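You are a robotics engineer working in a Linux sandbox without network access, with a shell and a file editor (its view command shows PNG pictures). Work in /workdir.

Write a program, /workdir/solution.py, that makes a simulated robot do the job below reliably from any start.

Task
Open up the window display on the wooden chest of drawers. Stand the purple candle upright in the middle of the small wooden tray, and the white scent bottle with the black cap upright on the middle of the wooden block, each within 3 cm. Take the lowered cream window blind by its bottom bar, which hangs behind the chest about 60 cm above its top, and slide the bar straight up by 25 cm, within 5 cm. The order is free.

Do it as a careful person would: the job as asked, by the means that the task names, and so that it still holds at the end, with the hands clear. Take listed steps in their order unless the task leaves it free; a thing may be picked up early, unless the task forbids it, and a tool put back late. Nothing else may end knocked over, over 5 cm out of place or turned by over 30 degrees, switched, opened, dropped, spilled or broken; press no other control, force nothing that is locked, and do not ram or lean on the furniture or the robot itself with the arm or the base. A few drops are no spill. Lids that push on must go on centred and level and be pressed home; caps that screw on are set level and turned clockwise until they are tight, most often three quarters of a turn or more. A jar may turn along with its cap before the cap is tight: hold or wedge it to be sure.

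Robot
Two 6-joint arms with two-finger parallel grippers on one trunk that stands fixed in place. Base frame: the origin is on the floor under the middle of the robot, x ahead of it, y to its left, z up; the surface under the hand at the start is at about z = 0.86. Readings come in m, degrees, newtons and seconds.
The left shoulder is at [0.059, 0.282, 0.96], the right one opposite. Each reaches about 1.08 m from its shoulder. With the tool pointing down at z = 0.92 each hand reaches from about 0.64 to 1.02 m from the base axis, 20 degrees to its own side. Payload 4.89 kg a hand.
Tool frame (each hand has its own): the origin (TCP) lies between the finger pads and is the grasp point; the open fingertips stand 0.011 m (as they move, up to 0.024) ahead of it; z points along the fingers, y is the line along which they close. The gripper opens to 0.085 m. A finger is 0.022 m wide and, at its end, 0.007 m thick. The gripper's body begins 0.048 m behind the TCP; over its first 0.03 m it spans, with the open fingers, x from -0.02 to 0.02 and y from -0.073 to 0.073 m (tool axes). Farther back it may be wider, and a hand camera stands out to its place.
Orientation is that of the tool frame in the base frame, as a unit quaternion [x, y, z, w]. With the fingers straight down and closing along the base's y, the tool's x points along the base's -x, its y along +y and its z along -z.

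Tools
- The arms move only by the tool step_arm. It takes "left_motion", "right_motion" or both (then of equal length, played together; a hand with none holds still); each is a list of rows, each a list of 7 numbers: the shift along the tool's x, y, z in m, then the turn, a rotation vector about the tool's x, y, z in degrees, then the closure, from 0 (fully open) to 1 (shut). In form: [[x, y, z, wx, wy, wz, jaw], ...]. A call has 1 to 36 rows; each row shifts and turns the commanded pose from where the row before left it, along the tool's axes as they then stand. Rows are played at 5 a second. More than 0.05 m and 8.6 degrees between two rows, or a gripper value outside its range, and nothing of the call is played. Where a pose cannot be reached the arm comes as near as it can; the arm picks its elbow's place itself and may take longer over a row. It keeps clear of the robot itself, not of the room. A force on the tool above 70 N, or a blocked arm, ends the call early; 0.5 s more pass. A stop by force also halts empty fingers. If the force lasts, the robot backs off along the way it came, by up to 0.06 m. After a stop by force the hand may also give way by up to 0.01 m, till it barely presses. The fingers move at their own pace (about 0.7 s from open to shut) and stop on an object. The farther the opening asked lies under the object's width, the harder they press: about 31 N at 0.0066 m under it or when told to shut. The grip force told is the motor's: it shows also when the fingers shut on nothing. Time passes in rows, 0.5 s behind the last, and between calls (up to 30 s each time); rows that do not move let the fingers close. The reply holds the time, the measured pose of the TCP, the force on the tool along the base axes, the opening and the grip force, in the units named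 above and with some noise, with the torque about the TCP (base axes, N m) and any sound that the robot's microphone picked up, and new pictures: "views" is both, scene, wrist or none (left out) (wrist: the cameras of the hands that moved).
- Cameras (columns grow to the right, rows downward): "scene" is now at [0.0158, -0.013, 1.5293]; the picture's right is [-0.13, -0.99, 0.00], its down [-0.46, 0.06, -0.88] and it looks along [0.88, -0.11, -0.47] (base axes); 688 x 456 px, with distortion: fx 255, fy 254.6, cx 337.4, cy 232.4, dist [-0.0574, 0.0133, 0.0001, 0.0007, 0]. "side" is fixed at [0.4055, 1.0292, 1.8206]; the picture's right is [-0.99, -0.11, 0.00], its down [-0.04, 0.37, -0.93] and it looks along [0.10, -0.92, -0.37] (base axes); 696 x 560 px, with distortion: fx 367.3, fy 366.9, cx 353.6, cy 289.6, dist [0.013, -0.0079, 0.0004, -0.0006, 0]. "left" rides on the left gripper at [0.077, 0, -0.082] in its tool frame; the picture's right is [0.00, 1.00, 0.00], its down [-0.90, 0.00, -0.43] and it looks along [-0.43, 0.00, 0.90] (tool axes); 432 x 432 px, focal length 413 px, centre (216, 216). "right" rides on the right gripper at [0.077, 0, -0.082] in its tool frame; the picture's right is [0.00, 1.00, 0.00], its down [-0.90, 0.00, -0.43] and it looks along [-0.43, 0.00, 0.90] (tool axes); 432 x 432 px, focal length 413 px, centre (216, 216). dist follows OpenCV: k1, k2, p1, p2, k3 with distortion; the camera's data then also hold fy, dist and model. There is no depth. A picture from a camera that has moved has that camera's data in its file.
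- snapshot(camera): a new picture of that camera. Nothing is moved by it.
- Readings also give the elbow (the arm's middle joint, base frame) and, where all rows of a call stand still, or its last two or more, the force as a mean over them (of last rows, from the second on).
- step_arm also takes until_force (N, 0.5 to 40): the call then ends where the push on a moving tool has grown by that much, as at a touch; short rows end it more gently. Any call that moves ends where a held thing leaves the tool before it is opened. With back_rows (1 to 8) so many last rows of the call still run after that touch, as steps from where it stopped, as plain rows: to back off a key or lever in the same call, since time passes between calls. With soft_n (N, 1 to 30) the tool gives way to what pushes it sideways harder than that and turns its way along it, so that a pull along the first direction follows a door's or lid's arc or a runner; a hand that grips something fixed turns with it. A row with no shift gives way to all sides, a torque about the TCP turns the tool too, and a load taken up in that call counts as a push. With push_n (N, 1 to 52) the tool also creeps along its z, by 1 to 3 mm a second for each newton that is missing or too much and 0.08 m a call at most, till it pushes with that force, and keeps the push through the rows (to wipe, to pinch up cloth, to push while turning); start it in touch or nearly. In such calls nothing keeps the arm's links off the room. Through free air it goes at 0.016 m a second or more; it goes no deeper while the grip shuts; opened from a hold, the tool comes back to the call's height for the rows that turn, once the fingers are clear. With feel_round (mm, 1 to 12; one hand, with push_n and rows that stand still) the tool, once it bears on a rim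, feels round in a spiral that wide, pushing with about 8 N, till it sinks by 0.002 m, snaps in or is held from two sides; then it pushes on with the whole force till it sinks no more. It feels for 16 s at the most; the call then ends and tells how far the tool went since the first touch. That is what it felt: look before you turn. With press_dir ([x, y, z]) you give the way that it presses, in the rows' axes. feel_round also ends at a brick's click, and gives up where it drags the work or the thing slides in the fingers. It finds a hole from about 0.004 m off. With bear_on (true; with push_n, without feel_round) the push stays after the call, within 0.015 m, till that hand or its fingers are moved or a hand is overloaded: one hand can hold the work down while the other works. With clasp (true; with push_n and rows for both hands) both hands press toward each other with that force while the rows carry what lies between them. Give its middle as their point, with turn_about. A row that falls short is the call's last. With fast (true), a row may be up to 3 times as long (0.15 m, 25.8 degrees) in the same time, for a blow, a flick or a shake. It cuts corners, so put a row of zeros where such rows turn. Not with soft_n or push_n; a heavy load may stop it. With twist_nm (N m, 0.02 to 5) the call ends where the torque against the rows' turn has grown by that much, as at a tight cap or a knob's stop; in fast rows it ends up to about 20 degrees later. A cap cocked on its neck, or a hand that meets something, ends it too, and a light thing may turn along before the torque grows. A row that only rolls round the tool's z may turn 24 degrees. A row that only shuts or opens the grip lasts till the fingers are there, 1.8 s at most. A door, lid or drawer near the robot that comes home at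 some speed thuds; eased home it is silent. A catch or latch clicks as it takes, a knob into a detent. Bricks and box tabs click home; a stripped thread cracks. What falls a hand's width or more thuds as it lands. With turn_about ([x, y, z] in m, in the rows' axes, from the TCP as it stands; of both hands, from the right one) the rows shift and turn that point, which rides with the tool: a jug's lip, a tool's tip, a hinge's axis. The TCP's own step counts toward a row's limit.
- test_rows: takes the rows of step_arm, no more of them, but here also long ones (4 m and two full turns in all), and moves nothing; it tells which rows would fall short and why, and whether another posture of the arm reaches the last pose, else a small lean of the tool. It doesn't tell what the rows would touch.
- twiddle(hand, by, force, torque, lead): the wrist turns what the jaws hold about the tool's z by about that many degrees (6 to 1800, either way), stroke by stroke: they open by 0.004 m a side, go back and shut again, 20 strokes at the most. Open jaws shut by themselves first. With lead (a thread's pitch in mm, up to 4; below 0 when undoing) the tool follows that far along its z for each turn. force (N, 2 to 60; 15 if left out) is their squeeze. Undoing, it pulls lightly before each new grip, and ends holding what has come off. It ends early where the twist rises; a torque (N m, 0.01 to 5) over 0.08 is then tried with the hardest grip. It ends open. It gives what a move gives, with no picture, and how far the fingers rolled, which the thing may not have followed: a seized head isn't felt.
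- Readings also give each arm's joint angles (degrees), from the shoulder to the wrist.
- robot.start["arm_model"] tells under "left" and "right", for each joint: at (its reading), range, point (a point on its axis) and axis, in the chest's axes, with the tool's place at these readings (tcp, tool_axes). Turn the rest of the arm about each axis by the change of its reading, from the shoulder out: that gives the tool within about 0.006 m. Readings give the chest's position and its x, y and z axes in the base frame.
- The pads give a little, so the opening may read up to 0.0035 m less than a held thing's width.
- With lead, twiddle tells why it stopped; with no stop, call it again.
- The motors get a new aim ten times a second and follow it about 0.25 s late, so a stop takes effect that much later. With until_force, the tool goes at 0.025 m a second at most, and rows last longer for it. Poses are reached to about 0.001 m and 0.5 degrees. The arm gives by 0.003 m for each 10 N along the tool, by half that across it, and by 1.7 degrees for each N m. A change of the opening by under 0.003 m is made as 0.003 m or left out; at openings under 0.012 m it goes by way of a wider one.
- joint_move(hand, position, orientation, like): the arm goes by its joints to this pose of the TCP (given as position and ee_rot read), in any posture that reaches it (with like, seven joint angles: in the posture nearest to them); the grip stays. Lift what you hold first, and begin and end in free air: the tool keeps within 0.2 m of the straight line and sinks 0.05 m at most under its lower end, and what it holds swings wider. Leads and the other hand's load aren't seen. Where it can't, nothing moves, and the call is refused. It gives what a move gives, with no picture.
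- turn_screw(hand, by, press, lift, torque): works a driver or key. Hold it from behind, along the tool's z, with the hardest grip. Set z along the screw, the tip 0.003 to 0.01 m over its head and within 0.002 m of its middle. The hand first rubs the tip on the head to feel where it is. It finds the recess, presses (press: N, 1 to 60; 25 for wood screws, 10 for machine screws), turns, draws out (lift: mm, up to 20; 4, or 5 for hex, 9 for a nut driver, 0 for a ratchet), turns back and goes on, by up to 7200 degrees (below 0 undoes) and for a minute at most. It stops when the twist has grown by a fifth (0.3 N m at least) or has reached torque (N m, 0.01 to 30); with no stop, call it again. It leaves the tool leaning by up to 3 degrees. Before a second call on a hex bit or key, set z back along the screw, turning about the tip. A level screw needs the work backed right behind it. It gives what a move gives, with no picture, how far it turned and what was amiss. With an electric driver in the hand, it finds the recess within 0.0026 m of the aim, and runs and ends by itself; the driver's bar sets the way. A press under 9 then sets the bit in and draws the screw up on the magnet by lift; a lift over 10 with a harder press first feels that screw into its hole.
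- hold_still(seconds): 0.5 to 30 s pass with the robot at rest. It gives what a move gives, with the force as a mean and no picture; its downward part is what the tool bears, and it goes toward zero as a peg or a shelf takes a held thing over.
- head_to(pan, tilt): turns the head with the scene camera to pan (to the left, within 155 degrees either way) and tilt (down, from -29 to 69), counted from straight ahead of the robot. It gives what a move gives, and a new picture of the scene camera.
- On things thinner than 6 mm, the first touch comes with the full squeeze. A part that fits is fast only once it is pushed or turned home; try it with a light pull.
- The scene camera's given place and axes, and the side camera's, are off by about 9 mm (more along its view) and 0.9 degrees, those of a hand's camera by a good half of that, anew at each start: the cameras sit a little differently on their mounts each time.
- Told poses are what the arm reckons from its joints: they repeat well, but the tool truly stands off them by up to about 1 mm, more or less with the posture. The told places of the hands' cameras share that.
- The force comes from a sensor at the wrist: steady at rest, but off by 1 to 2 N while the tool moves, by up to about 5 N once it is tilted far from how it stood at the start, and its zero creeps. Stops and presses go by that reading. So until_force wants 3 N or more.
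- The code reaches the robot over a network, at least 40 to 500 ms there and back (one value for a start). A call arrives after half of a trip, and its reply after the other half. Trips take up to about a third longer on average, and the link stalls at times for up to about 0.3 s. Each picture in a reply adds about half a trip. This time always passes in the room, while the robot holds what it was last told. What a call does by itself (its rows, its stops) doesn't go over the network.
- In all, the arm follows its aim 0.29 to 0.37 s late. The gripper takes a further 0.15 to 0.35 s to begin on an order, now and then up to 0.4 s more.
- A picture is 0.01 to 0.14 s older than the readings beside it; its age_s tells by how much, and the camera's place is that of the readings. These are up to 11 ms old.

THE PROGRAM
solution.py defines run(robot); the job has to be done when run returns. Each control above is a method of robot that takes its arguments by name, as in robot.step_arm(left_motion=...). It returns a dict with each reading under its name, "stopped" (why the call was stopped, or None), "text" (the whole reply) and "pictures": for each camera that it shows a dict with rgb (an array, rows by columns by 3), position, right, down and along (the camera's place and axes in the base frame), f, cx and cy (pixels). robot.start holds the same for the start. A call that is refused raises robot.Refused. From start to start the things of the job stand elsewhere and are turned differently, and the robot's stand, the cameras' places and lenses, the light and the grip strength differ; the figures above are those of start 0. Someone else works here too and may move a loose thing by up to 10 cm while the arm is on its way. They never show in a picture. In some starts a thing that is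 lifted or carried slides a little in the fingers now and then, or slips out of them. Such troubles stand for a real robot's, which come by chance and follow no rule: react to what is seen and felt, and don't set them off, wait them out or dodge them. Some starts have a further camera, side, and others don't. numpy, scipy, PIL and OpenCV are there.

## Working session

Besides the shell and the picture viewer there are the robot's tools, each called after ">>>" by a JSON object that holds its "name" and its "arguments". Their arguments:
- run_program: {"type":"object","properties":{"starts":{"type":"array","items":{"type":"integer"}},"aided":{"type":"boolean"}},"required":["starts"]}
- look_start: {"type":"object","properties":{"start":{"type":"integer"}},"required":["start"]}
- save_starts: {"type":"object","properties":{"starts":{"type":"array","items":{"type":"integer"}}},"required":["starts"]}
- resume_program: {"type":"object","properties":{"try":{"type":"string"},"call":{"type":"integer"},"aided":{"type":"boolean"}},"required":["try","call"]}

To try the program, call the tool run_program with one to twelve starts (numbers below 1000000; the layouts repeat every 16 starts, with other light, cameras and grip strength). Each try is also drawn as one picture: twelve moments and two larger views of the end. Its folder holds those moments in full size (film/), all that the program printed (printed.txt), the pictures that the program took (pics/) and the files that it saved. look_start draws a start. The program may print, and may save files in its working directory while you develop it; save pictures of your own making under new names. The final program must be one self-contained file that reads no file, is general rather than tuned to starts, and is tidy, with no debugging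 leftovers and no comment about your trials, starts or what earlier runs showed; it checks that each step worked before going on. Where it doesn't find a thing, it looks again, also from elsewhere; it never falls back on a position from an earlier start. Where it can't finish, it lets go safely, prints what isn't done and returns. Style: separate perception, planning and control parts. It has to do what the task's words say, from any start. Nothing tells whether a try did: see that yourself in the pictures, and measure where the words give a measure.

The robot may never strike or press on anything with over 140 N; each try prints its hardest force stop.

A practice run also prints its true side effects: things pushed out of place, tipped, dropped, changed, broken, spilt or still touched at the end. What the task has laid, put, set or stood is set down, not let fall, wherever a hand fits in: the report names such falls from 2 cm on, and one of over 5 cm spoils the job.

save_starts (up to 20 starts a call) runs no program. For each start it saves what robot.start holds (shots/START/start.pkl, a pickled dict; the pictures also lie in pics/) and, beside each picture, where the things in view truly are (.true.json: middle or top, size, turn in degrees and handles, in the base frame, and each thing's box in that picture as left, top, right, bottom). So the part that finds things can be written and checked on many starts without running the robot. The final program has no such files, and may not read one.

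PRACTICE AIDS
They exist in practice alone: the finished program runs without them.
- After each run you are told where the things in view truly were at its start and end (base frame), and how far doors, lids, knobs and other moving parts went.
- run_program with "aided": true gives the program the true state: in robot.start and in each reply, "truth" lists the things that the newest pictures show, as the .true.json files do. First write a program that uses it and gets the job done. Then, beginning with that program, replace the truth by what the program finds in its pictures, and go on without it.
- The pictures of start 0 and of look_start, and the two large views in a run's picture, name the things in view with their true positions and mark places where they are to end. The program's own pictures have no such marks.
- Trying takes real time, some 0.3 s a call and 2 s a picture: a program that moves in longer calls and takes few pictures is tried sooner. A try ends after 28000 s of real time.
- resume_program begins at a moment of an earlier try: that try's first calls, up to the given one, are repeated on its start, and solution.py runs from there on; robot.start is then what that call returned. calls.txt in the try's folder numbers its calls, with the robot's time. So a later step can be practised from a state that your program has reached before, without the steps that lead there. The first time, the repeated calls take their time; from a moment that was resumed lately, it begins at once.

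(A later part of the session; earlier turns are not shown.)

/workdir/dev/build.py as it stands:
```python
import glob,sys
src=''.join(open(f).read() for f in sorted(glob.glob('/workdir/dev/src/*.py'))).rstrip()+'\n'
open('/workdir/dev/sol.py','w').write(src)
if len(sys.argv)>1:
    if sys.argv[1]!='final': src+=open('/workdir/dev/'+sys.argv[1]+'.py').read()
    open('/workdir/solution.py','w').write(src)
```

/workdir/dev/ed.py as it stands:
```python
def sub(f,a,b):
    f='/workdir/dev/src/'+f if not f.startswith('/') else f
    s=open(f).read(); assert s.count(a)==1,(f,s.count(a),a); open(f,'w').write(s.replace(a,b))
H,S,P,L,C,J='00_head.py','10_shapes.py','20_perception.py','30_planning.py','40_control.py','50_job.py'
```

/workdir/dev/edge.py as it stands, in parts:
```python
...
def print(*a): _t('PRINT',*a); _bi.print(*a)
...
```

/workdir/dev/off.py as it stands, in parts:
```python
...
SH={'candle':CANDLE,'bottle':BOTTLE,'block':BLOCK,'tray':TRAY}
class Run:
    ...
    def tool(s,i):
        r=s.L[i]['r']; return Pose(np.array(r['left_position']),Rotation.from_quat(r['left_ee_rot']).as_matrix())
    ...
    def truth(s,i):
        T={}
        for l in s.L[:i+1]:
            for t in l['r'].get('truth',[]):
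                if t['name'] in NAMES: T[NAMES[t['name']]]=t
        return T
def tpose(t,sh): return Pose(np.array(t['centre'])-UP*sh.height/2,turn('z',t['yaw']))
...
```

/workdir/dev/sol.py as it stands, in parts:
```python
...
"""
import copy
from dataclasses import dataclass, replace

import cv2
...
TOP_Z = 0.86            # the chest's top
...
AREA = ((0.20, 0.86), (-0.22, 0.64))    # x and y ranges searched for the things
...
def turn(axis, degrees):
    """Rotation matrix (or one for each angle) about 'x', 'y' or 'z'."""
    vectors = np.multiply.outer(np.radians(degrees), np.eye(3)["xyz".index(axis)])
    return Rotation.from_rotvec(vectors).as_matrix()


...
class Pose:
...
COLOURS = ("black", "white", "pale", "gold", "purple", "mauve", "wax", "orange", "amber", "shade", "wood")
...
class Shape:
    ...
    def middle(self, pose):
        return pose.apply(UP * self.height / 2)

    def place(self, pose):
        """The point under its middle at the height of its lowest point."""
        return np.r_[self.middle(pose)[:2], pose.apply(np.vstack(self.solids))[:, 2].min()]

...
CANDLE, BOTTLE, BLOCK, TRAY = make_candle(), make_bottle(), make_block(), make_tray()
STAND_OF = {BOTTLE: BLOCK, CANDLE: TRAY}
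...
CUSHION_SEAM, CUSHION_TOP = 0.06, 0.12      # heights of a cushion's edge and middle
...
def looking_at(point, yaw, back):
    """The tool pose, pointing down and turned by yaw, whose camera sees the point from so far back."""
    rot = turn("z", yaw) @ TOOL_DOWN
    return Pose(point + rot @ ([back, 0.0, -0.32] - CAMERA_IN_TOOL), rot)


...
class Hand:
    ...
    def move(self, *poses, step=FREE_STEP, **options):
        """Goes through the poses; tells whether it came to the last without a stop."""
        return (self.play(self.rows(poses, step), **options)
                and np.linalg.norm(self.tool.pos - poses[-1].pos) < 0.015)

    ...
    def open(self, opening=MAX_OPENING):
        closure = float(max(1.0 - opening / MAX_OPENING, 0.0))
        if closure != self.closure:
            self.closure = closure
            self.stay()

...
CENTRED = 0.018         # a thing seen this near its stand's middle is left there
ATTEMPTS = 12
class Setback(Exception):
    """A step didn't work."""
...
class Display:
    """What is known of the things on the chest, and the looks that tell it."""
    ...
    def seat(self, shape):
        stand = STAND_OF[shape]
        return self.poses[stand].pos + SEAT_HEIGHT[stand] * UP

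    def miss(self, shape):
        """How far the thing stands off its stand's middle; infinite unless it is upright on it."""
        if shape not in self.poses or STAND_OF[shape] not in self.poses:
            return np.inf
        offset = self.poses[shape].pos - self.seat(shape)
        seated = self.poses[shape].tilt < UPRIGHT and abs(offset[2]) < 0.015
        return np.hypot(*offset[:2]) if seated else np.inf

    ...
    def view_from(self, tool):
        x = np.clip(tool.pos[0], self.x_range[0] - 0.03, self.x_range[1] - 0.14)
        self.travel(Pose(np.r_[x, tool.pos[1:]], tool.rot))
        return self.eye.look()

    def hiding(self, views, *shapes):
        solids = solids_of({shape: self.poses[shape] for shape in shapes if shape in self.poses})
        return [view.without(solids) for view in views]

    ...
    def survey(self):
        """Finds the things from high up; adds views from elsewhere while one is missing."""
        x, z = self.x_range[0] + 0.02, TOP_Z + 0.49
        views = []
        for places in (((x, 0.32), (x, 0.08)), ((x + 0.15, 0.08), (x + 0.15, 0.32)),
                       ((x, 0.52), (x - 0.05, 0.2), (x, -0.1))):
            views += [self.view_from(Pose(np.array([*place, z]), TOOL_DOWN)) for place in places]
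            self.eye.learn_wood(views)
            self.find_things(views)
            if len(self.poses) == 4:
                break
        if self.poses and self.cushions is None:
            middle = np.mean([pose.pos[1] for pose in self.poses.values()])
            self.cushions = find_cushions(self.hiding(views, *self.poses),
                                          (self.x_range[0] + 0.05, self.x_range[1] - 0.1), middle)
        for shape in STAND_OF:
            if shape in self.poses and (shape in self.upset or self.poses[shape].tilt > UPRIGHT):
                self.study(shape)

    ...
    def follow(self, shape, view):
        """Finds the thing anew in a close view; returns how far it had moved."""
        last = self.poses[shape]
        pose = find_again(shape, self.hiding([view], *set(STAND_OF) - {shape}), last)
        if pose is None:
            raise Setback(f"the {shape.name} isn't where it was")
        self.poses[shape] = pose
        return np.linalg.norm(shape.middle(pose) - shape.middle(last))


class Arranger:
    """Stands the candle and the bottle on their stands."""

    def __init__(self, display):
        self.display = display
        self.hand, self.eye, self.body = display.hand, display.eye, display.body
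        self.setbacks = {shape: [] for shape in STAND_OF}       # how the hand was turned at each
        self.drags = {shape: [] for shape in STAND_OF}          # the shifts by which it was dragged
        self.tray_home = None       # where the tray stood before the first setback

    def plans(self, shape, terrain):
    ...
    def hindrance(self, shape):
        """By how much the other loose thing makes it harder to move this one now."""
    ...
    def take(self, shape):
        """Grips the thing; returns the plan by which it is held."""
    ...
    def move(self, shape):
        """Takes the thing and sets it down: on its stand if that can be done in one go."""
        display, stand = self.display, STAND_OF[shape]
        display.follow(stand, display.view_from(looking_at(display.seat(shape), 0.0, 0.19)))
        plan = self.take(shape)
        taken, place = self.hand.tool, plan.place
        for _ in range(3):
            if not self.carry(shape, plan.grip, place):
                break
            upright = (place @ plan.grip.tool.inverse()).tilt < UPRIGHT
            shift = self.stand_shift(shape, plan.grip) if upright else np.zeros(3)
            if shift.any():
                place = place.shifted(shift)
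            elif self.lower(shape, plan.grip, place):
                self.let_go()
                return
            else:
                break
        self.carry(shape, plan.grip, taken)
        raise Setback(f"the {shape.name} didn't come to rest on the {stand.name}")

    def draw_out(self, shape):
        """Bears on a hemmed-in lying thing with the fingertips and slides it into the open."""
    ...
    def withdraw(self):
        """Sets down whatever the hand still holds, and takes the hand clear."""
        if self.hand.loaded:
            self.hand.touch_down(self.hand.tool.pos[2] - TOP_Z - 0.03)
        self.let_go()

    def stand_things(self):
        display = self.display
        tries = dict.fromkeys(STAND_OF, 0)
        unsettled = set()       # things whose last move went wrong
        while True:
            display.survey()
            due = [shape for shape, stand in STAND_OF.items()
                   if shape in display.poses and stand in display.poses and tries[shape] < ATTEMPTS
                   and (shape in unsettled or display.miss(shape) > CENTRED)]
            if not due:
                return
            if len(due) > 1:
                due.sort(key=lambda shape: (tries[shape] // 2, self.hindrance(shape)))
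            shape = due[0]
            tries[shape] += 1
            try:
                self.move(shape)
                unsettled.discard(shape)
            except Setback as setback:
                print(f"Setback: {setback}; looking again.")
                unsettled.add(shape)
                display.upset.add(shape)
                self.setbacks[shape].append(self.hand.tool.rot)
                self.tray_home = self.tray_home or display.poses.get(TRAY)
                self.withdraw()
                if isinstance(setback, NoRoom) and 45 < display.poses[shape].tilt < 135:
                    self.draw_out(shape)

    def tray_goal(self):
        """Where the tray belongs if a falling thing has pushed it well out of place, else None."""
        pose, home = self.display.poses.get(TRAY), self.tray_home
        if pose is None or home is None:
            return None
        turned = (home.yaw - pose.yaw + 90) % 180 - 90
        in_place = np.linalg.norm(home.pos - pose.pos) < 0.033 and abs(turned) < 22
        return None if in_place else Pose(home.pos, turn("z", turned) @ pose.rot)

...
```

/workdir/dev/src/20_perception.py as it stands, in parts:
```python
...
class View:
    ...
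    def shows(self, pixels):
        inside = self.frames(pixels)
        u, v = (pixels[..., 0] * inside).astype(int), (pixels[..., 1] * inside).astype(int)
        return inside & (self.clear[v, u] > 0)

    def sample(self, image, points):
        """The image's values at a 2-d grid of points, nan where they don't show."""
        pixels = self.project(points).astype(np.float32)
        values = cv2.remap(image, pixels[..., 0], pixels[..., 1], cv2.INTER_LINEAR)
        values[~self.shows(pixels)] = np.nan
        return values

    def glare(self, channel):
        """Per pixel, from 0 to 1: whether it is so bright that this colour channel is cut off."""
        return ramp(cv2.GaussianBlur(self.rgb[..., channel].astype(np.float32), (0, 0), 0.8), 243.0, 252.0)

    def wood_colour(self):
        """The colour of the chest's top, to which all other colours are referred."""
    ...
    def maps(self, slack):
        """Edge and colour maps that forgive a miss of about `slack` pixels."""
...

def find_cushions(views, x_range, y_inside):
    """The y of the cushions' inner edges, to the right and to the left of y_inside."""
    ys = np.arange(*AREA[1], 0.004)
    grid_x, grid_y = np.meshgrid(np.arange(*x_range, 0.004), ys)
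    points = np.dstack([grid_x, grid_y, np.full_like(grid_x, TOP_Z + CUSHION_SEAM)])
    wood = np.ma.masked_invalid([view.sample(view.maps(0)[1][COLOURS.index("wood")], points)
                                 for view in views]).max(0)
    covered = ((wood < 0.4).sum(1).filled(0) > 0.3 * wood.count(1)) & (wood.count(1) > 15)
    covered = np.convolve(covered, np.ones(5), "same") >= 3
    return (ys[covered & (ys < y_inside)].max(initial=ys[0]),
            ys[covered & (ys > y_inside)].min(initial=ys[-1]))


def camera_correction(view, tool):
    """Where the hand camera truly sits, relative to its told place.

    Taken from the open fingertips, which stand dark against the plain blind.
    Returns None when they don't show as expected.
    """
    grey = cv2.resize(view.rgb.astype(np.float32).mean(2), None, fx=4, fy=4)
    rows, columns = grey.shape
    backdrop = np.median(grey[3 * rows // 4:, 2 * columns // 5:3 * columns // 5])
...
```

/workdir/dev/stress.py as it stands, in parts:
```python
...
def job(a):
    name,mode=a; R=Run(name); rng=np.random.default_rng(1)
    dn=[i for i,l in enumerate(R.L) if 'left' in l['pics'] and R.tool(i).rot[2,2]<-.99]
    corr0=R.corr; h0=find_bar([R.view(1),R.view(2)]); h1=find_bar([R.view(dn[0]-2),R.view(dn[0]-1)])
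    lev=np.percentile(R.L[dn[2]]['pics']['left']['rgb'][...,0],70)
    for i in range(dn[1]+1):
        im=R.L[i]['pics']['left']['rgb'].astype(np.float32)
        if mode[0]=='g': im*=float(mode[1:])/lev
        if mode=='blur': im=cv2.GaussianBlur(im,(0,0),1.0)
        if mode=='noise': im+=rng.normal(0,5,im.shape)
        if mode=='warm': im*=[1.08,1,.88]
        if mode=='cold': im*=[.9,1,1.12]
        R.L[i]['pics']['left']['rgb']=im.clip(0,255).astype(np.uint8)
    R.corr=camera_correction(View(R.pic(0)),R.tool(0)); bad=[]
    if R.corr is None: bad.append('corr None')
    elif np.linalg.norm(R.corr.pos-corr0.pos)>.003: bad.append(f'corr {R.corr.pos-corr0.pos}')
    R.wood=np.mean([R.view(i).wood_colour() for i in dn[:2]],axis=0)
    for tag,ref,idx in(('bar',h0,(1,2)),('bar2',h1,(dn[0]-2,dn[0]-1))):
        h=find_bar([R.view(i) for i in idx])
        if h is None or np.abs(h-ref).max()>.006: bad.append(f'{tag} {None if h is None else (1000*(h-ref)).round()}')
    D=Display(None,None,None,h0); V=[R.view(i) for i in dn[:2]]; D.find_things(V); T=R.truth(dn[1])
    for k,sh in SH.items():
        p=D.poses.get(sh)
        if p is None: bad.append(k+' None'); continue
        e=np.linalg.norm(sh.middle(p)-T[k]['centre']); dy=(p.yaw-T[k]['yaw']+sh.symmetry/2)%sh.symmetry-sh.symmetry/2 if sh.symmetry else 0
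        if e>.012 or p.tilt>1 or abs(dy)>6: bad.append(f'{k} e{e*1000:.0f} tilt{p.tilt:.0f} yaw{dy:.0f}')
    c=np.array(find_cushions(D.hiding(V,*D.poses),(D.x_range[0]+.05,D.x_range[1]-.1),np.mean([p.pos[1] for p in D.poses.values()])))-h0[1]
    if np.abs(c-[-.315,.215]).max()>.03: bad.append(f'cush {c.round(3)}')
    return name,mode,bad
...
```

View /tmp/m.png

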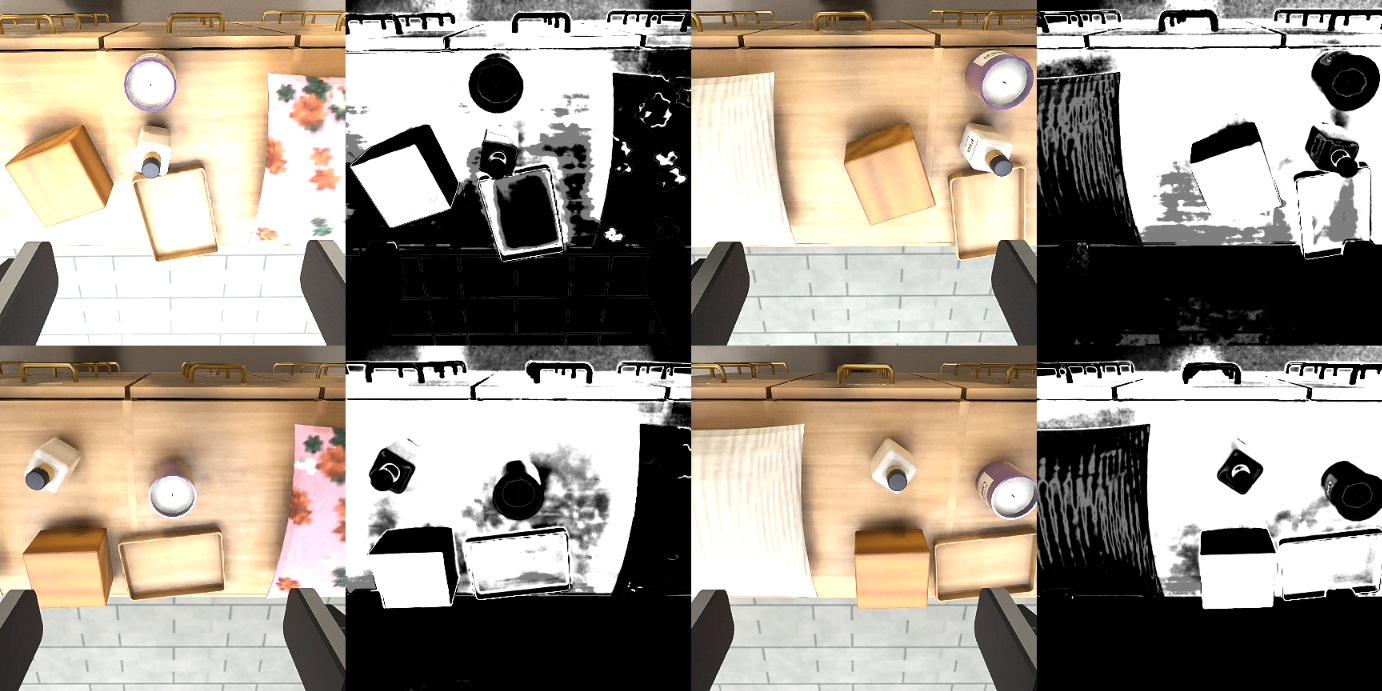

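```bash
cd /workdir/dev; python3 - <<'E'
from ed import *
s=open('/workdir/dev/src/'+P).read()
a=s.index('def find_cushions('); b=s.index('def camera_correction(')
sub(P,s[a:b],'''def find_cushions(views, x_range, things):
    """The y of the cushions' inner edges, to the right and to the left of the things' poses.

    A cushion is a broad strip of the top in which hardly any wood shows.
    """
    ys = np.arange(*AREA[1], 0.004)
    grid_x, grid_y = np.meshgrid(np.arange(*x_range, 0.004), ys)
    points = np.dstack([grid_x, grid_y, np.full_like(grid_x, TOP_Z + CUSHION_SEAM)])
    wood = np.ma.masked_invalid([
        view.sample(np.where(view.glare(1) > 0.5, np.nan, view.maps(0)[1][COLOURS.index("wood")]), points)
        for view in views]).max(0)
    cover = (wood < 0.4).mean(1).filled(0.0) * (wood.count(1) > 15)
    strips = np.convolve(cover > 0.65, np.ones(7), "same") >= 6
    covered = (cover > 0.3) & (np.convolve(strips, np.ones(17), "same") > 0)
    inside = [pose.pos[1] for pose in things]
    return (ys[covered & (ys < min(inside))].max(initial=ys[0]),
            ys[covered & (ys > max(inside))].min(initial=ys[-1]))


''')
sub(J,'''            middle = np.mean([pose.pos[1] for pose in self.poses.values()])
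            self.cushions = find_cushions(self.hiding(views, *self.poses),
                                          (self.x_range[0] + 0.05, self.x_range[1] - 0.1), middle)
''','''            x_range = self.x_range[0] + 0.05, self.x_range[1] - 0.1
            self.cushions = find_cushions(self.hiding(views, *self.poses), x_range, self.poses.values())
''')
E
python3 build.py; sed -i 's/np.mean(\[p.pos\[1\] for p in D.poses.values()\])/D.poses.values()/' stress.py ev3.py
cat > cush.py <<'E'
import os; os.environ['OMP_NUM_THREADS']='1'; os.environ['OPENBLAS_NUM_THREADS']='1'
import sys; sys.path.insert(0,'/workdir/dev')
from off import *
from multiprocessing import Pool
cv2.setNumThreads(1)
def job(name):
    R=Run(name); dn=[i for i,l in enumerate(R.L) if 'left' in l['pics'] and R.tool(i).rot[2,2]<-.99]; T=R.truth(dn[1]); out=[]
    h=np.array(T['bar']['centre'])-[.031,0,0]; orig=[R.L[i]['pics']['left']['rgb'] for i in dn[:2]]
    for g in (0,255,275,110):
        for i,im in zip(dn,orig): R.L[i]['pics']['left']['rgb']=(im*(g/np.percentile(im[60:300,:,0],70) if g else 1)).clip(0,255).astype(np.uint8)
        R.wood=np.mean([R.view(i).wood_colour() for i in dn[:2]],axis=0)
        D=Display(None,None,None,h); D.poses={SH[k]:tpose(T[k],SH[k]) for k in SH}; V=[R.view(i) for i in dn[:2]]
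        out.append(np.array(find_cushions(D.hiding(V,*D.poses),(D.x_range[0]+.05,D.x_range[1]-.1),D.poses.values()))-h[1])
    return out
names={d.split('_start')[1]:d.split('/')[-1] for d in sorted(glob.glob('/workdir/runs/0*')) if os.path.exists(d+'/log.pkl') and '007'<=d.split('/')[-1][:3]<'017'}
with Pool(2) as p: o=np.array(p.map(job,list(names.values())))
for k in range(4): print(len(o),np.percentile(o[:,k,0],[0,5,50,95,100]),np.percentile(o[:,k,1],[0,5,50,95,100]))
E
python3 cush.py
```

```text
56 [-0.322 -0.32  -0.314 -0.31  -0.31 ] [0.212 0.212 0.218 0.222 0.224]
56 [-0.47  -0.359 -0.316 -0.31  -0.31 ] [0.212 0.212 0.218 0.222 0.224]
56 [-0.52 -0.52 -0.32 -0.31 -0.31] [0.212  0.2135 0.218  0.222  0.224 ]
56 [-0.322 -0.32  -0.314 -0.31  -0.31 ] [0.212 0.212 0.218 0.222 0.224]
```

```bash
cd /workdir/dev; python3 - <<'E'
from ed import *
s=open('/workdir/dev/src/'+J).read()
a=s.index('    def stand_things(self):'); b=s.index('    def tray_goal(self):')
sub(J,s[a:b],'''    def attempt(self, shape):
        """Moves the thing and looks at the outcome; tells whether the move went as planned."""
        display = self.display
        try:
            self.move(shape)
        except Setback as setback:
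            print(f"Setback: {setback}; looking again.")
            display.upset.add(shape)
            self.setbacks[shape].append(self.hand.tool.rot)
            self.withdraw()
            if isinstance(setback, NoRoom) and 45 < display.poses[shape].tilt < 135:
                self.draw_out(shape)
            display.survey()
            return False
        display.survey()
        if display.miss(shape) > CENTRED:
            print(f"The {shape.name} is set down, but doesn't yet stand on its place.")
        return True

    def stand_things(self):
        display = self.display
        tries = dict.fromkeys(STAND_OF, 0)
        settled = dict.fromkeys(STAND_OF, True)     # whether a thing's last move went as planned
        display.survey()
        while True:
            due = [shape for shape, stand in STAND_OF.items()
                   if shape in display.poses and stand in display.poses and tries[shape] < ATTEMPTS
                   and (not settled[shape] or display.miss(shape) > CENTRED)]
            if not due:
                return
            if len(due) > 1:
                due.sort(key=lambda shape: (tries[shape] // 2, self.hindrance(shape)))
            tries[due[0]] += 1
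            settled[due[0]] = self.attempt(due[0])

''')
sub(J,'''        self.tray_home = None       # where the tray stood before the first setback
''','''        self.tray_home = None       # where the tray stood before anything was carried
''')
sub(J,'''        display.follow(stand, display.view_from(looking_at(display.seat(shape), 0.0, 0.19)))
        plan = self.take(shape)
''','''        display.check_stand(shape)
        self.tray_home = self.tray_home or display.poses.get(TRAY)
        plan = self.take(shape)
''')
sub(J,'''        return np.linalg.norm(shape.middle(pose) - shape.middle(last))
''','''        return np.linalg.norm(shape.middle(pose) - shape.middle(last))

    def check_stand(self, shape):
        """Finds the thing's stand anew from close by, and from other sides if need be."""
        stand = STAND_OF[shape]
        for yaw in (0.0, 70.0, -70.0):
            with suppress(Setback):
                self.follow(stand, self.view_from(looking_at(self.seat(shape), yaw, 0.19)))
                return
        raise Setback(f"the {stand.name} isn't to be seen")
''')
sub(J,'''"""Where the tray belongs if a falling thing has pushed it well out of place, else None."""''','''"""Where the tray belongs if a carried or falling thing has pushed it out of place, else None."""''')
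sub(H,"import copy\n","import copy\nfrom contextlib import suppress\n")
E
python3 build.py log; awk 'length>110 {print FILENAME": "FNR": "length}' src/*.py; time python3 stress.py blur,noise,warm,cold 12
```

```text
blur 12 bad: 1
    015_start61 ['bottle e9 tilt14 yaw-1']
noise 12 bad: 1
    015_start61 ['bottle e7 tilt7 yaw-2']
warm 12 bad: 1
    015_start61 ['bottle e9 tilt14 yaw-1']
cold 12 bad: 1
    015_start61 ['bottle e8 tilt13 yaw-4']
real	2m53.284s
user	5m26.557s
sys	0m2.730s
```

>>> {"name": "run_program", "arguments": {"starts": [1005,1010], "aided": true}}

```text
start 1005: the program ran to its end; ended at 143 s after 63 calls; force stops 0; side effects: none; picture: runs/020_start1005/film.png
truly, at the start (base frame, m): scented candle middle [0.426, 0.108, 0.902], turned -10.0 degrees; day report tray middle [0.601, 0.223, 0.872], turned 168.0 degrees; sealed scent bottle middle [0.397, 0.001, 0.925], turned 141.0 degrees; wooden riser block middle [0.614, 0.035, 0.905], turned 2.0 degrees; right window blind bar middle [0.719, 0.25, 1.485], slid to 0.0 (shut 0.0, open 0.875); scatter cushion middle [0.518, -0.219, 0.918]
truly, at the end (base frame, m): scented candle middle [0.605, 0.223, 0.906], turned -10.0 degrees; day report tray middle [0.601, 0.223, 0.872], turned 168.0 degrees; sealed scent bottle middle [0.617, 0.034, 1.015], turned 90.0 degrees; wooden riser block middle [0.614, 0.035, 0.905], turned 2.0 degrees; right window blind bar middle [0.719, 0.25, 1.74], slid to 0.2555 (shut 0.0, open 0.875)
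truly, parts that move: right window blind bar slides from 0 (shut) to 875 (open) mm: 0 at the start, 0 to 255.5 on the way, 255.5 at the end; wool s drawer slides from 0 (shut) to 296 (open) mm: 0 at the start, 0 to 0 on the way, 0 at the end; sport s drawer slides from 0 (shut) to 296 (open) mm: 0 at the start, 0 to 0 on the way, 0 at the end; wool m drawer slides from 0 (shut) to 296 (open) mm: 0 at the start, 0 to 0 on the way, 0 at the end; knee s drawer slides from 0 (shut) to 296 (open) mm: 0 at the start, 0 to 0 on the way, 0 at the end
The blind is up, the candle stands in the tray and the bottle on the block.

start 1010: the program ran to its end; ended at 139 s after 63 calls; force stops 0; side effects: none; picture: runs/020_start1010/film.png
truly, at the start (base frame, m): scented candle middle [0.515, 0.324, 0.902], turned 9.0 degrees; day report tray middle [0.69, 0.327, 0.872], turned 97.0 degrees; sealed scent bottle middle [0.474, 0.132, 0.925], turned 56.0 degrees; wooden riser block middle [0.674, 0.136, 0.905], turned 92.0 degrees; right window blind bar middle [0.769, 0.3, 1.485], slid to 0.0 (shut 0.0, open 0.875); scatter cushion middle [0.568, -0.169, 0.918]
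truly, at the end (base frame, m): scented candle middle [0.692, 0.327, 0.906], turned 6.0 degrees; day report tray middle [0.69, 0.327, 0.872], turned 97.0 degrees; sealed scent bottle middle [0.677, 0.138, 1.015], turned 90.0 degrees; wooden riser block middle [0.674, 0.136, 0.905], turned 92.0 degrees; right window blind bar middle [0.769, 0.3, 1.739], slid to 0.2544 (shut 0.0, open 0.875)
truly, parts that move: right window blind bar slides from 0 (shut) to 875 (open) mm: 0 at the start, 0 to 254.5 on the way, 254.4 at the end; knee s drawer slides from 0 (shut) to 296 (open) mm: 0 at the start, 0 to 0 on the way, 0 at the end; wool s drawer slides from 0 (shut) to 296 (open) mm: 0 at the start, 0 to 0 on the way, 0 at the end; wool m drawer slides from 0 (shut) to 296 (open) mm: 0 at the start, 0 to 0 on the way, 0 at the end; sport s drawer slides from 0 (shut) to 296 (open) mm: 0 at the start, 0 to 0 on the way, 0 at the end
The blind is up, the candle stands in the tray and the bottle on the block.
```

```bash
cd /workdir; (cat dev/skip.py; cat <<'E'
_init=Arranger.__init__
def _i(self,d):
    _init(self,d); self.tray_home=Pose(np.array([.601,.223,TOP_Z]),turn('z',168.))
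Arranger.__init__=_i
E
) > dev/skip1005.py; python3 dev/build.py skip1005; head -c 300 dev/skip.py
```

```text
# ---- dev harness
import pickle as _pk, time as _tm, builtins as _bi
_LOG=[]
def _t(*a): _bi.print(*a,file=open('trace.txt','a'))
def print(*a): _t('PRINT',*a); _bi.print(*a)
np.set_printoptions(precision=4,suppress=True,linewidth=200)
def _f(x):
    if isinstance(x,Pose): return f'P({x.pos} yaw 
```

>>> {"name": "resume_program", "arguments": {"try": "019_start1005", "call": 39, "aided": true}}

```text
start 1005: the program ran to its end; ended at 642 s after 221 calls; force stops 0; side effects: none; picture: runs/021_start1005/film.png
truly, at the start (base frame, m): scented candle middle [0.426, 0.108, 0.902], turned -10.0 degrees; day report tray middle [0.601, 0.223, 0.872], turned 168.0 degrees; sealed scent bottle middle [0.397, 0.001, 0.925], turned 141.0 degrees; wooden riser block middle [0.614, 0.035, 0.905], turned 2.0 degrees; right window blind bar middle [0.719, 0.25, 1.485], slid to 0.0 (shut 0.0, open 0.875); scatter cushion middle [0.518, -0.219, 0.918]
truly, at the end (base frame, m): scented candle middle [0.605, 0.233, 0.906], turned 24.0 degrees; day report tray middle [0.599, 0.226, 0.872], turned 169.0 degrees; sealed scent bottle middle [0.619, 0.035, 1.015], turned -90.0 degrees; wooden riser block middle [0.614, 0.035, 0.905], turned 2.0 degrees; right window blind bar middle [0.719, 0.25, 1.74], slid to 0.2553 (shut 0.0, open 0.875); scatter cushion middle [0.518, 0.621, 0.918]; knee s drawer middle [0.452, 0.36, 0.728], slid to 0.0 (shut 0.0, open 0.296)
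truly, parts that move: right window blind bar slides from 0 (shut) to 875 (open) mm: 0 at the start, 0 to 255.3 on the way, 255.3 at the end; knee s drawer slides from 0 (shut) to 296 (open) mm: 0 at the start, 0 to 0 on the way, 0 at the end; wool s drawer slides from 0 (shut) to 296 (open) mm: 0 at the start, 0 to 0 on the way, 0 at the end; wool m drawer slides from 0 (shut) to 296 (open) mm: 0 at the start, 0 to 0 on the way, 0 at the end; sport s drawer slides from 0 (shut) to 296 (open) mm: 0 at the start, 0 to 0 on the way, 0 at the end
Setback: the bottle slipped out; looking again.
Setback: the bottle slipped out; looking again.
Setback: the bottle slipped out; looking again.
The blind is up, the candle stands in the tray and the bottle on the block.
```

```bash
cd /workdir; python3 dev/build.py final; rm -rf dev/src_v7; cp -r dev/src dev/src_v7; grep -cE "truth|pickle|harness" solution.py; tail -5 solution.py
```

```text
0
        undone.append("the tray is out of place")
    if undone:
        print(f"Not done: {'; '.join(undone)}.")
    else:
        print("The blind is up, the candle stands in the tray and the bottle on the block.")
```

>>> {"name": "run_program", "arguments": {"starts": [2012,2013,2014,2015,2016,2017,2018,2019,2020,2021,2022,2023]}}

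```text
start 2012: the program ran to its end; ended at 358 s after 148 calls; force stops 0; side effects: none; picture: runs/022_start2012/film.png
truly, at the start (base frame, m): scented candle middle [0.415, 0.335, 0.902], turned -170.0 degrees; day report tray middle [0.596, 0.274, 0.872], turned -110.0 degrees; sealed scent bottle middle [0.347, 0.084, 0.925], turned 26.0 degrees; wooden riser block middle [0.616, 0.029, 0.905], turned 68.0 degrees; right window blind bar middle [0.669, 0.2, 1.485], slid to 0.0 (shut 0.0, open 0.875); scatter cushion middle [0.468, -0.269, 0.918]; scatter cushion middle [0.468, 0.571, 0.918]
truly, at the end (base frame, m): scented candle middle [0.596, 0.274, 0.906], turned 152.0 degrees; day report tray middle [0.596, 0.274, 0.872], turned -110.0 degrees; sealed scent bottle middle [0.619, 0.029, 1.015], turned 91.0 degrees; wooden riser block middle [0.616, 0.029, 0.905], turned 68.0 degrees; right window blind bar middle [0.669, 0.2, 1.737], slid to 0.2517 (shut 0.0, open 0.875); scatter cushion middle [0.468, 0.571, 0.918]; scatter cushion middle [0.468, -0.269, 0.918]
truly, parts that move: right window blind bar slides from 0 (shut) to 875 (open) mm: 0 at the start, 0 to 251.7 on the way, 251.7 at the end; knee s drawer slides from 0 (shut) to 296 (open) mm: 0 at the start, 0 to 0 on the way, 0 at the end; wool s drawer slides from 0 (shut) to 296 (open) mm: 0 at the start, 0 to 0 on the way, 0 at the end; knee m drawer slides from 0 (shut) to 296 (open) mm: 0 at the start, 0 to 0 on the way, 0 at the end; wool m drawer slides from 0 (shut) to 296 (open) mm: 0 at the start, 0 to 0 on the way, 0 at the end
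Setback: the candle slipped out; looking again.
Setback: the bottle slipped out; looking again.
The blind is up, the candle stands in the tray and the bottle on the block.

start 2013: the program ran to its end; ended at 233 s after 101 calls; force stops 0; side effects: none; picture: runs/022_start2013/film.png
truly, at the start (base frame, m): scented candle middle [0.426, 0.108, 0.902], turned -10.0 degrees; day report tray middle [0.601, 0.223, 0.872], turned 168.0 degrees; sealed scent bottle middle [0.397, 0.001, 0.925], turned 141.0 degrees; wooden riser block middle [0.614, 0.035, 0.905], turned 2.0 degrees; right window blind bar middle [0.719, 0.25, 1.485], slid to 0.0 (shut 0.0, open 0.875); scatter cushion middle [0.518, -0.219, 0.918]
truly, at the end (base frame, m): scented candle middle [0.601, 0.224, 0.906], turned -15.0 degrees; day report tray middle [0.601, 0.223, 0.872], turned 168.0 degrees; sealed scent bottle middle [0.614, 0.036, 1.015], turned -179.0 degrees; wooden riser block middle [0.614, 0.035, 0.905], turned 2.0 degrees; right window blind bar middle [0.719, 0.25, 1.737], slid to 0.2522 (shut 0.0, open 0.875); scatter cushion middle [0.518, 0.621, 0.918]; knee s drawer middle [0.452, 0.36, 0.728], slid to 0.0 (shut 0.0, open 0.296)
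truly, parts that move: right window blind bar slides from 0 (shut) to 875 (open) mm: 0 at the start, 0 to 252.2 on the way, 252.2 at the end; knee s drawer slides from 0 (shut) to 296 (open) mm: 0 at the start, 0 to 0 on the way, 0 at the end; wool s drawer slides from 0 (shut) to 296 (open) mm: 0 at the start, 0 to 0 on the way, 0 at the end; wool m drawer slides from 0 (shut) to 296 (open) mm: 0 at the start, 0 to 0 on the way, 0 at the end; sport s drawer slides from 0 (shut) to 296 (open) mm: 0 at the start, 0 to 0 on the way, 0 at the end
Setback: the fingers met something beside the candle; looking again.
The blind is up, the candle stands in the tray and the bottle on the block.

start 2014: the program ran to its end; ended at 142 s after 64 calls; force stops 0; side effects: none; picture: runs/022_start2014/film.png
truly, at the start (base frame, m): scented candle middle [0.435, 0.371, 0.902], turned 62.0 degrees; day report tray middle [0.646, 0.286, 0.872], turned 90.0 degrees; sealed scent bottle middle [0.459, 0.203, 0.925], turned 40.0 degrees; wooden riser block middle [0.657, 0.081, 0.905], turned 10.0 degrees; right window blind bar middle [0.769, 0.3, 1.485], slid to 0.0 (shut 0.0, open 0.875); scatter cushion middle [0.568, -0.169, 0.918]
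truly, at the end (base frame, m): scented candle middle [0.646, 0.287, 0.906], turned 58.0 degrees; day report tray middle [0.646, 0.286, 0.872], turned 90.0 degrees; sealed scent bottle middle [0.659, 0.083, 1.015], turned 0.0 degrees; wooden riser block middle [0.657, 0.081, 0.905], turned 10.0 degrees; right window blind bar middle [0.769, 0.3, 1.738], slid to 0.2528 (shut 0.0, open 0.875)
truly, parts that move: right window blind bar slides from 0 (shut) to 875 (open) mm: 0 at the start, 0 to 252.8 on the way, 252.8 at the end; knee s drawer slides from 0 (shut) to 296 (open) mm: 0 at the start, 0 to 0 on the way, 0 at the end; wool s drawer slides from 0 (shut) to 296 (open) mm: 0 at the start, 0 to 0 on the way, 0 at the end; knee m drawer slides from 0 (shut) to 296 (open) mm: 0 at the start, 0 to 0 on the way, 0 at the end; ankle s drawer slides from 0 (shut) to 296 (open) mm: 0 at the start, 0 to 0 on the way, 0 at the end
The blind is up, the candle stands in the tray and the bottle on the block.

start 2015: the program ran to its end; ended at 150 s after 70 calls; force stops 0; side effects: none; picture: runs/022_start2015/film.png
truly, at the start (base frame, m): scented candle middle [0.541, 0.374, 0.902], turned -173.0 degrees; day report tray middle [0.681, 0.34, 0.872], turned 90.0 degrees; sealed scent bottle middle [0.377, 0.073, 0.925], turned -93.0 degrees; wooden riser block middle [0.606, 0.062, 0.905], turned 85.0 degrees; right window blind bar middle [0.719, 0.25, 1.485], slid to 0.0 (shut 0.0, open 0.875); scatter cushion middle [0.518, -0.219, 0.918]
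truly, at the end (base frame, m): scented candle middle [0.669, 0.34, 0.906], turned 177.0 degrees; day report tray middle [0.681, 0.34, 0.872], turned 90.0 degrees; sealed scent bottle middle [0.604, 0.062, 1.015], turned -90.0 degrees; wooden riser block middle [0.606, 0.062, 0.905], turned 85.0 degrees; right window blind bar middle [0.719, 0.25, 1.735], slid to 0.2504 (shut 0.0, open 0.875)
truly, parts that move: right window blind bar slides from 0 (shut) to 875 (open) mm: 0 at the start, 0 to 250.4 on the way, 250.4 at the end; knee s drawer slides from 0 (shut) to 296 (open) mm: 0 at the start, 0 to 0 on the way, 0 at the end; ankle s drawer slides from 0 (shut) to 296 (open) mm: 0 at the start, 0 to 0 on the way, 0 at the end; wool s drawer slides from 0 (shut) to 296 (open) mm: 0 at the start, 0 to 0 on the way, 0 at the end; wool m drawer slides from 0 (shut) to 296 (open) mm: 0 at the start, 0 to 0 on the way, 0 at the end; sport s drawer slides from 0 (shut) to 296 (open) mm: 0 at the start, 0 to 0 on the way, 0 at the end
The blind is up, the candle stands in the tray and the bottle on the block.

start 2016: the program ran to its end; ended at 134 s after 63 calls; force stops 0; side effects: none; picture: runs/022_start2016/film.png
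truly, at the start (base frame, m): scented candle middle [0.454, 0.333, 0.902], turned 16.0 degrees; day report tray middle [0.636, 0.242, 0.872], turned 156.0 degrees; sealed scent bottle middle [0.385, 0.129, 0.925], turned -32.0 degrees; wooden riser block middle [0.641, 0.035, 0.905], turned -118.0 degrees; right window blind bar middle [0.719, 0.25, 1.485], slid to 0.0 (shut 0.0, open 0.875); scatter cushion middle [0.518, -0.219, 0.918]
truly, at the end (base frame, m): scented candle middle [0.635, 0.239, 0.906], turned 53.0 degrees; day report tray middle [0.636, 0.242, 0.872], turned 156.0 degrees; sealed scent bottle middle [0.641, 0.034, 1.015], turned 0.0 degrees; wooden riser block middle [0.641, 0.035, 0.905], turned -118.0 degrees; right window blind bar middle [0.719, 0.25, 1.736], slid to 0.2516 (shut 0.0, open 0.875)
truly, parts that move: right window blind bar slides from 0 (shut) to 875 (open) mm: 0 at the start, 0 to 251.6 on the way, 251.6 at the end; knee s drawer slides from 0 (shut) to 296 (open) mm: 0 at the start, 0 to 0 on the way, 0 at the end; wool s drawer slides from 0 (shut) to 296 (open) mm: 0 at the start, 0 to 0 on the way, 0 at the end; ankle s drawer slides from 0 (shut) to 296 (open) mm: 0 at the start, 0 to 0 on the way, 0 at the end; wool m drawer slides from 0 (shut) to 296 (open) mm: 0 at the start, 0 to 0 on the way, 0 at the end
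The blind is up, the candle stands in the tray and the bottle on the block.

start 2017: the program ran to its end; ended at 146 s after 64 calls; force stops 0; side effects: none; picture: runs/022_start2017/film.png
truly, at the start (base frame, m): scented candle middle [0.424, 0.391, 0.902], turned 81.0 degrees; day report tray middle [0.638, 0.382, 0.872], turned 174.0 degrees; sealed scent bottle middle [0.386, 0.27, 0.925], turned -8.0 degrees; wooden riser block middle [0.436, 0.084, 0.905], turned 101.0 degrees; right window blind bar middle [0.719, 0.3, 1.485], slid to 0.0 (shut 0.0, open 0.875); scatter cushion middle [0.518, -0.169, 0.918]
truly, at the end (base frame, m): scented candle middle [0.639, 0.382, 0.906], turned 90.0 degrees; day report tray middle [0.638, 0.382, 0.872], turned 174.0 degrees; sealed scent bottle middle [0.436, 0.083, 1.015], turned -1.0 degrees; wooden riser block middle [0.436, 0.084, 0.905], turned 101.0 degrees; right window blind bar middle [0.719, 0.3, 1.738], slid to 0.253 (shut 0.0, open 0.875)
truly, parts that move: right window blind bar slides from 0 (shut) to 875 (open) mm: 0 at the start, 0 to 253 on the way, 253 at the end; knee s drawer slides from 0 (shut) to 296 (open) mm: 0 at the start, 0 to 0 on the way, 0 at the end; wool s drawer slides from 0 (shut) to 296 (open) mm: 0 at the start, 0 to 0 on the way, 0 at the end; knee m drawer slides from 0 (shut) to 296 (open) mm: 0 at the start, 0 to 0 on the way, 0 at the end; sport s drawer slides from 0 (shut) to 296 (open) mm: 0 at the start, 0 to 0 on the way, 0 at the end
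The blind is up, the candle stands in the tray and the bottle on the block.

start 2018: the program ran to its end; ended at 134 s after 64 calls; force stops 0; side effects: none; picture: runs/022_start2018/film.png
truly, at the start (base frame, m): scented candle middle [0.515, 0.324, 0.902], turned 9.0 degrees; day report tray middle [0.69, 0.327, 0.872], turned 97.0 degrees; sealed scent bottle middle [0.474, 0.132, 0.925], turned 56.0 degrees; wooden riser block middle [0.674, 0.136, 0.905], turned 92.0 degrees; right window blind bar middle [0.769, 0.3, 1.485], slid to 0.0 (shut 0.0, open 0.875); scatter cushion middle [0.568, -0.169, 0.918]
truly, at the end (base frame, m): scented candle middle [0.69, 0.327, 0.906], turned 10.0 degrees; day report tray middle [0.69, 0.327, 0.872], turned 97.0 degrees; sealed scent bottle middle [0.677, 0.135, 1.015], turned 90.0 degrees; wooden riser block middle [0.674, 0.136, 0.905], turned 92.0 degrees; right window blind bar middle [0.769, 0.3, 1.739], slid to 0.2545 (shut 0.0, open 0.875)
truly, parts that move: right window blind bar slides from 0 (shut) to 875 (open) mm: 0 at the start, 0 to 254.5 on the way, 254.5 at the end; knee s drawer slides from 0 (shut) to 296 (open) mm: 0 at the start, 0 to 0 on the way, 0 at the end; wool s drawer slides from 0 (shut) to 296 (open) mm: 0 at the start, 0 to 0 on the way, 0 at the end; knee m drawer slides from 0 (shut) to 296 (open) mm: 0 at the start, 0 to 0 on the way, 0 at the end; wool m drawer slides from 0 (shut) to 296 (open) mm: 0 at the start, 0 to 0 on the way, 0 at the end; sport s drawer slides from 0 (shut) to 296 (open) mm: 0 at the start, 0 to 0 on the way, 0 at the end
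The blind is up, the candle stands in the tray and the bottle on the block.

start 2019: the program ran to its end; ended at 136 s after 64 calls; force stops 0; side effects: none; picture: runs/022_start2019/film.png
truly, at the start (base frame, m): scented candle middle [0.37, 0.284, 0.902], turned -78.0 degrees; day report tray middle [0.64, 0.324, 0.872], turned 11.0 degrees; sealed scent bottle middle [0.484, 0.283, 0.925], turned -11.0 degrees; wooden riser block middle [0.533, 0.123, 0.905], turned 20.0 degrees; right window blind bar middle [0.719, 0.25, 1.485], slid to 0.0 (shut 0.0, open 0.875); scatter cushion middle [0.518, -0.219, 0.918]
truly, at the end (base frame, m): scented candle middle [0.631, 0.321, 0.906], turned -83.0 degrees; day report tray middle [0.64, 0.324, 0.872], turned 11.0 degrees; sealed scent bottle middle [0.536, 0.121, 1.015], turned -3.0 degrees; wooden riser block middle [0.533, 0.123, 0.905], turned 20.0 degrees; right window blind bar middle [0.719, 0.25, 1.74], slid to 0.2552 (shut 0.0, open 0.875)
truly, parts that move: right window blind bar slides from 0 (shut) to 875 (open) mm: 0 at the start, 0 to 255.2 on the way, 255.2 at the end; knee s drawer slides from 0 (shut) to 296 (open) mm: 0 at the start, 0 to 0 on the way, 0 at the end; wool s drawer slides from 0 (shut) to 296 (open) mm: 0 at the start, 0 to 0 on the way, 0 at the end; knee m drawer slides from 0 (shut) to 296 (open) mm: 0 at the start, 0 to 0 on the way, 0 at the end; ankle s drawer slides from 0 (shut) to 296 (open) mm: 0 at the start, 0 to 0 on the way, 0 at the end
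The blind is up, the candle stands in the tray and the bottle on the block.

start 2020: the program ran to its end; ended at 141 s after 64 calls; force stops 0; side effects: none; picture: runs/022_start2020/film.png
truly, at the start (base frame, m): scented candle middle [0.455, 0.297, 0.902], turned -160.0 degrees; day report tray middle [0.624, 0.307, 0.872], turned -3.0 degrees; sealed scent bottle middle [0.461, 0.158, 0.925], turned -152.0 degrees; wooden riser block middle [0.649, 0.108, 0.905], turned 16.0 degrees; right window blind bar middle [0.719, 0.25, 1.485], slid to 0.0 (shut 0.0, open 0.875); scatter cushion middle [0.518, -0.219, 0.918]
truly, at the end (base frame, m): scented candle middle [0.626, 0.306, 0.906], turned -161.0 degrees; day report tray middle [0.624, 0.307, 0.872], turned -3.0 degrees; sealed scent bottle middle [0.65, 0.107, 1.015], turned 180.0 degrees; wooden riser block middle [0.649, 0.108, 0.905], turned 16.0 degrees; right window blind bar middle [0.719, 0.25, 1.736], slid to 0.2514 (shut 0.0, open 0.875)
truly, parts that move: right window blind bar slides from 0 (shut) to 875 (open) mm: 0 at the start, 0 to 251.4 on the way, 251.4 at the end; knee s drawer slides from 0 (shut) to 296 (open) mm: 0 at the start, 0 to 0 on the way, 0 at the end; wool s drawer slides from 0 (shut) to 296 (open) mm: 0 at the start, 0 to 0 on the way, 0 at the end; knee m drawer slides from 0 (shut) to 296 (open) mm: 0 at the start, 0 to 0 on the way, 0 at the end; wool m drawer slides from 0 (shut) to 296 (open) mm: 0 at the start, 0 to 0 on the way, 0 at the end
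The blind is up, the candle stands in the tray and the bottle on the block.

start 2021: the program ran to its end; ended at 148 s after 63 calls; force stops 0; side effects: none; picture: runs/022_start2021/film.png
truly, at the start (base frame, m): scented candle middle [0.448, 0.339, 0.902], turned 115.0 degrees; day report tray middle [0.653, 0.366, 0.872], turned -175.0 degrees; sealed scent bottle middle [0.464, 0.065, 0.925], turned 47.0 degrees; wooden riser block middle [0.645, 0.075, 0.905], turned -96.0 degrees; right window blind bar middle [0.719, 0.3, 1.485], slid to 0.0 (shut 0.0, open 0.875); scatter cushion middle [0.518, -0.169, 0.918]
truly, at the end (base frame, m): scented candle middle [0.654, 0.365, 0.906], turned 114.0 degrees; day report tray middle [0.653, 0.366, 0.872], turned -175.0 degrees; sealed scent bottle middle [0.646, 0.074, 1.015], turned 90.0 degrees; wooden riser block middle [0.645, 0.075, 0.905], turned -96.0 degrees; right window blind bar middle [0.719, 0.3, 1.738], slid to 0.2535 (shut 0.0, open 0.875)
truly, parts that move: right window blind bar slides from 0 (shut) to 875 (open) mm: 0 at the start, 0 to 253.5 on the way, 253.5 at the end; knee s drawer slides from 0 (shut) to 296 (open) mm: 0 at the start, 0 to 0 on the way, 0 at the end; wool s drawer slides from 0 (shut) to 296 (open) mm: 0 at the start, 0 to 0 on the way, 0 at the end; knee m drawer slides from 0 (shut) to 296 (open) mm: 0 at the start, 0 to 0 on the way, 0 at the end; sport s drawer slides from 0 (shut) to 296 (open) mm: 0 at the start, 0 to 0 on the way, 0 at the end; wool m drawer slides from 0 (shut) to 296 (open) mm: 0 at the start, 0 to 0 on the way, 0 at the end
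The blind is up, the candle stands in the tray and the bottle on the block.

start 2022: the program ran to its end; ended at 136 s after 63 calls; force stops 0; side effects: none; picture: runs/022_start2022/film.png
truly, at the start (base frame, m): scented candle middle [0.44, 0.245, 0.902], turned -124.0 degrees; day report tray middle [0.616, 0.314, 0.872], turned -178.0 degrees; sealed scent bottle middle [0.439, 0.059, 0.925], turned 5.0 degrees; wooden riser block middle [0.618, 0.083, 0.905], turned 48.0 degrees; right window blind bar middle [0.719, 0.25, 1.485], slid to 0.0 (shut 0.0, open 0.875); scatter cushion middle [0.518, -0.219, 0.918]
truly, at the end (base frame, m): scented candle middle [0.616, 0.314, 0.906], turned -125.0 degrees; day report tray middle [0.616, 0.314, 0.872], turned -178.0 degrees; sealed scent bottle middle [0.619, 0.081, 1.015], turned 0.0 degrees; wooden riser block middle [0.618, 0.083, 0.905], turned 48.0 degrees; right window blind bar middle [0.719, 0.25, 1.737], slid to 0.2524 (shut 0.0, open 0.875)
truly, parts that move: right window blind bar slides from 0 (shut) to 875 (open) mm: 0 at the start, 0 to 252.4 on the way, 252.4 at the end; knee s drawer slides from 0 (shut) to 296 (open) mm: 0 at the start, 0 to 0 on the way, 0 at the end; wool s drawer slides from 0 (shut) to 296 (open) mm: 0 at the start, 0 to 0 on the way, 0 at the end; ankle s drawer slides from 0 (shut) to 296 (open) mm: 0 at the start, 0 to 0 on the way, 0 at the end; sport s drawer slides from 0 (shut) to 296 (open) mm: 0 at the start, 0 to 0 on the way, 0 at the end
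The blind is up, the candle stands in the tray and the bottle on the block.

start 2023: the program ran to its end; ended at 129 s after 63 calls; force stops 0; side effects: none; picture: runs/022_start2023/film.png
truly, at the start (base frame, m): scented candle middle [0.316, 0.238, 0.902], turned -101.0 degrees; day report tray middle [0.505, 0.315, 0.872], turned -77.0 degrees; sealed scent bottle middle [0.438, 0.085, 0.925], turned -179.0 degrees; wooden riser block middle [0.604, 0.042, 0.905], turned -17.0 degrees; right window blind bar middle [0.669, 0.25, 1.485], slid to 0.0 (shut 0.0, open 0.875); scatter cushion middle [0.468, -0.219, 0.918]
truly, at the end (base frame, m): scented candle middle [0.502, 0.314, 0.906], turned -99.0 degrees; day report tray middle [0.505, 0.315, 0.872], turned -77.0 degrees; sealed scent bottle middle [0.603, 0.042, 1.015], turned 180.0 degrees; wooden riser block middle [0.604, 0.042, 0.905], turned -17.0 degrees; right window blind bar middle [0.669, 0.25, 1.737], slid to 0.2519 (shut 0.0, open 0.875)
truly, parts that move: right window blind bar slides from 0 (shut) to 875 (open) mm: 0 at the start, 0 to 251.9 on the way, 251.9 at the end; knee s drawer slides from 0 (shut) to 296 (open) mm: 0 at the start, 0 to 0 on the way, 0 at the end; wool s drawer slides from 0 (shut) to 296 (open) mm: 0 at the start, 0 to 0 on the way, 0 at the end; knee m drawer slides from 0 (shut) to 296 (open) mm: 0 at the start, 0 to 0 on the way, 0 at the end; wool m drawer slides from 0 (shut) to 296 (open) mm: 0 at the start, 0 to 0 on the way, 0 at the end; sport s drawer slides from 0 (shut) to 296 (open) mm: 0 at the start, 0 to 0 on the way, 0 at the end
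The blind is up, the candle stands in the tray and the bottle on the block.
```

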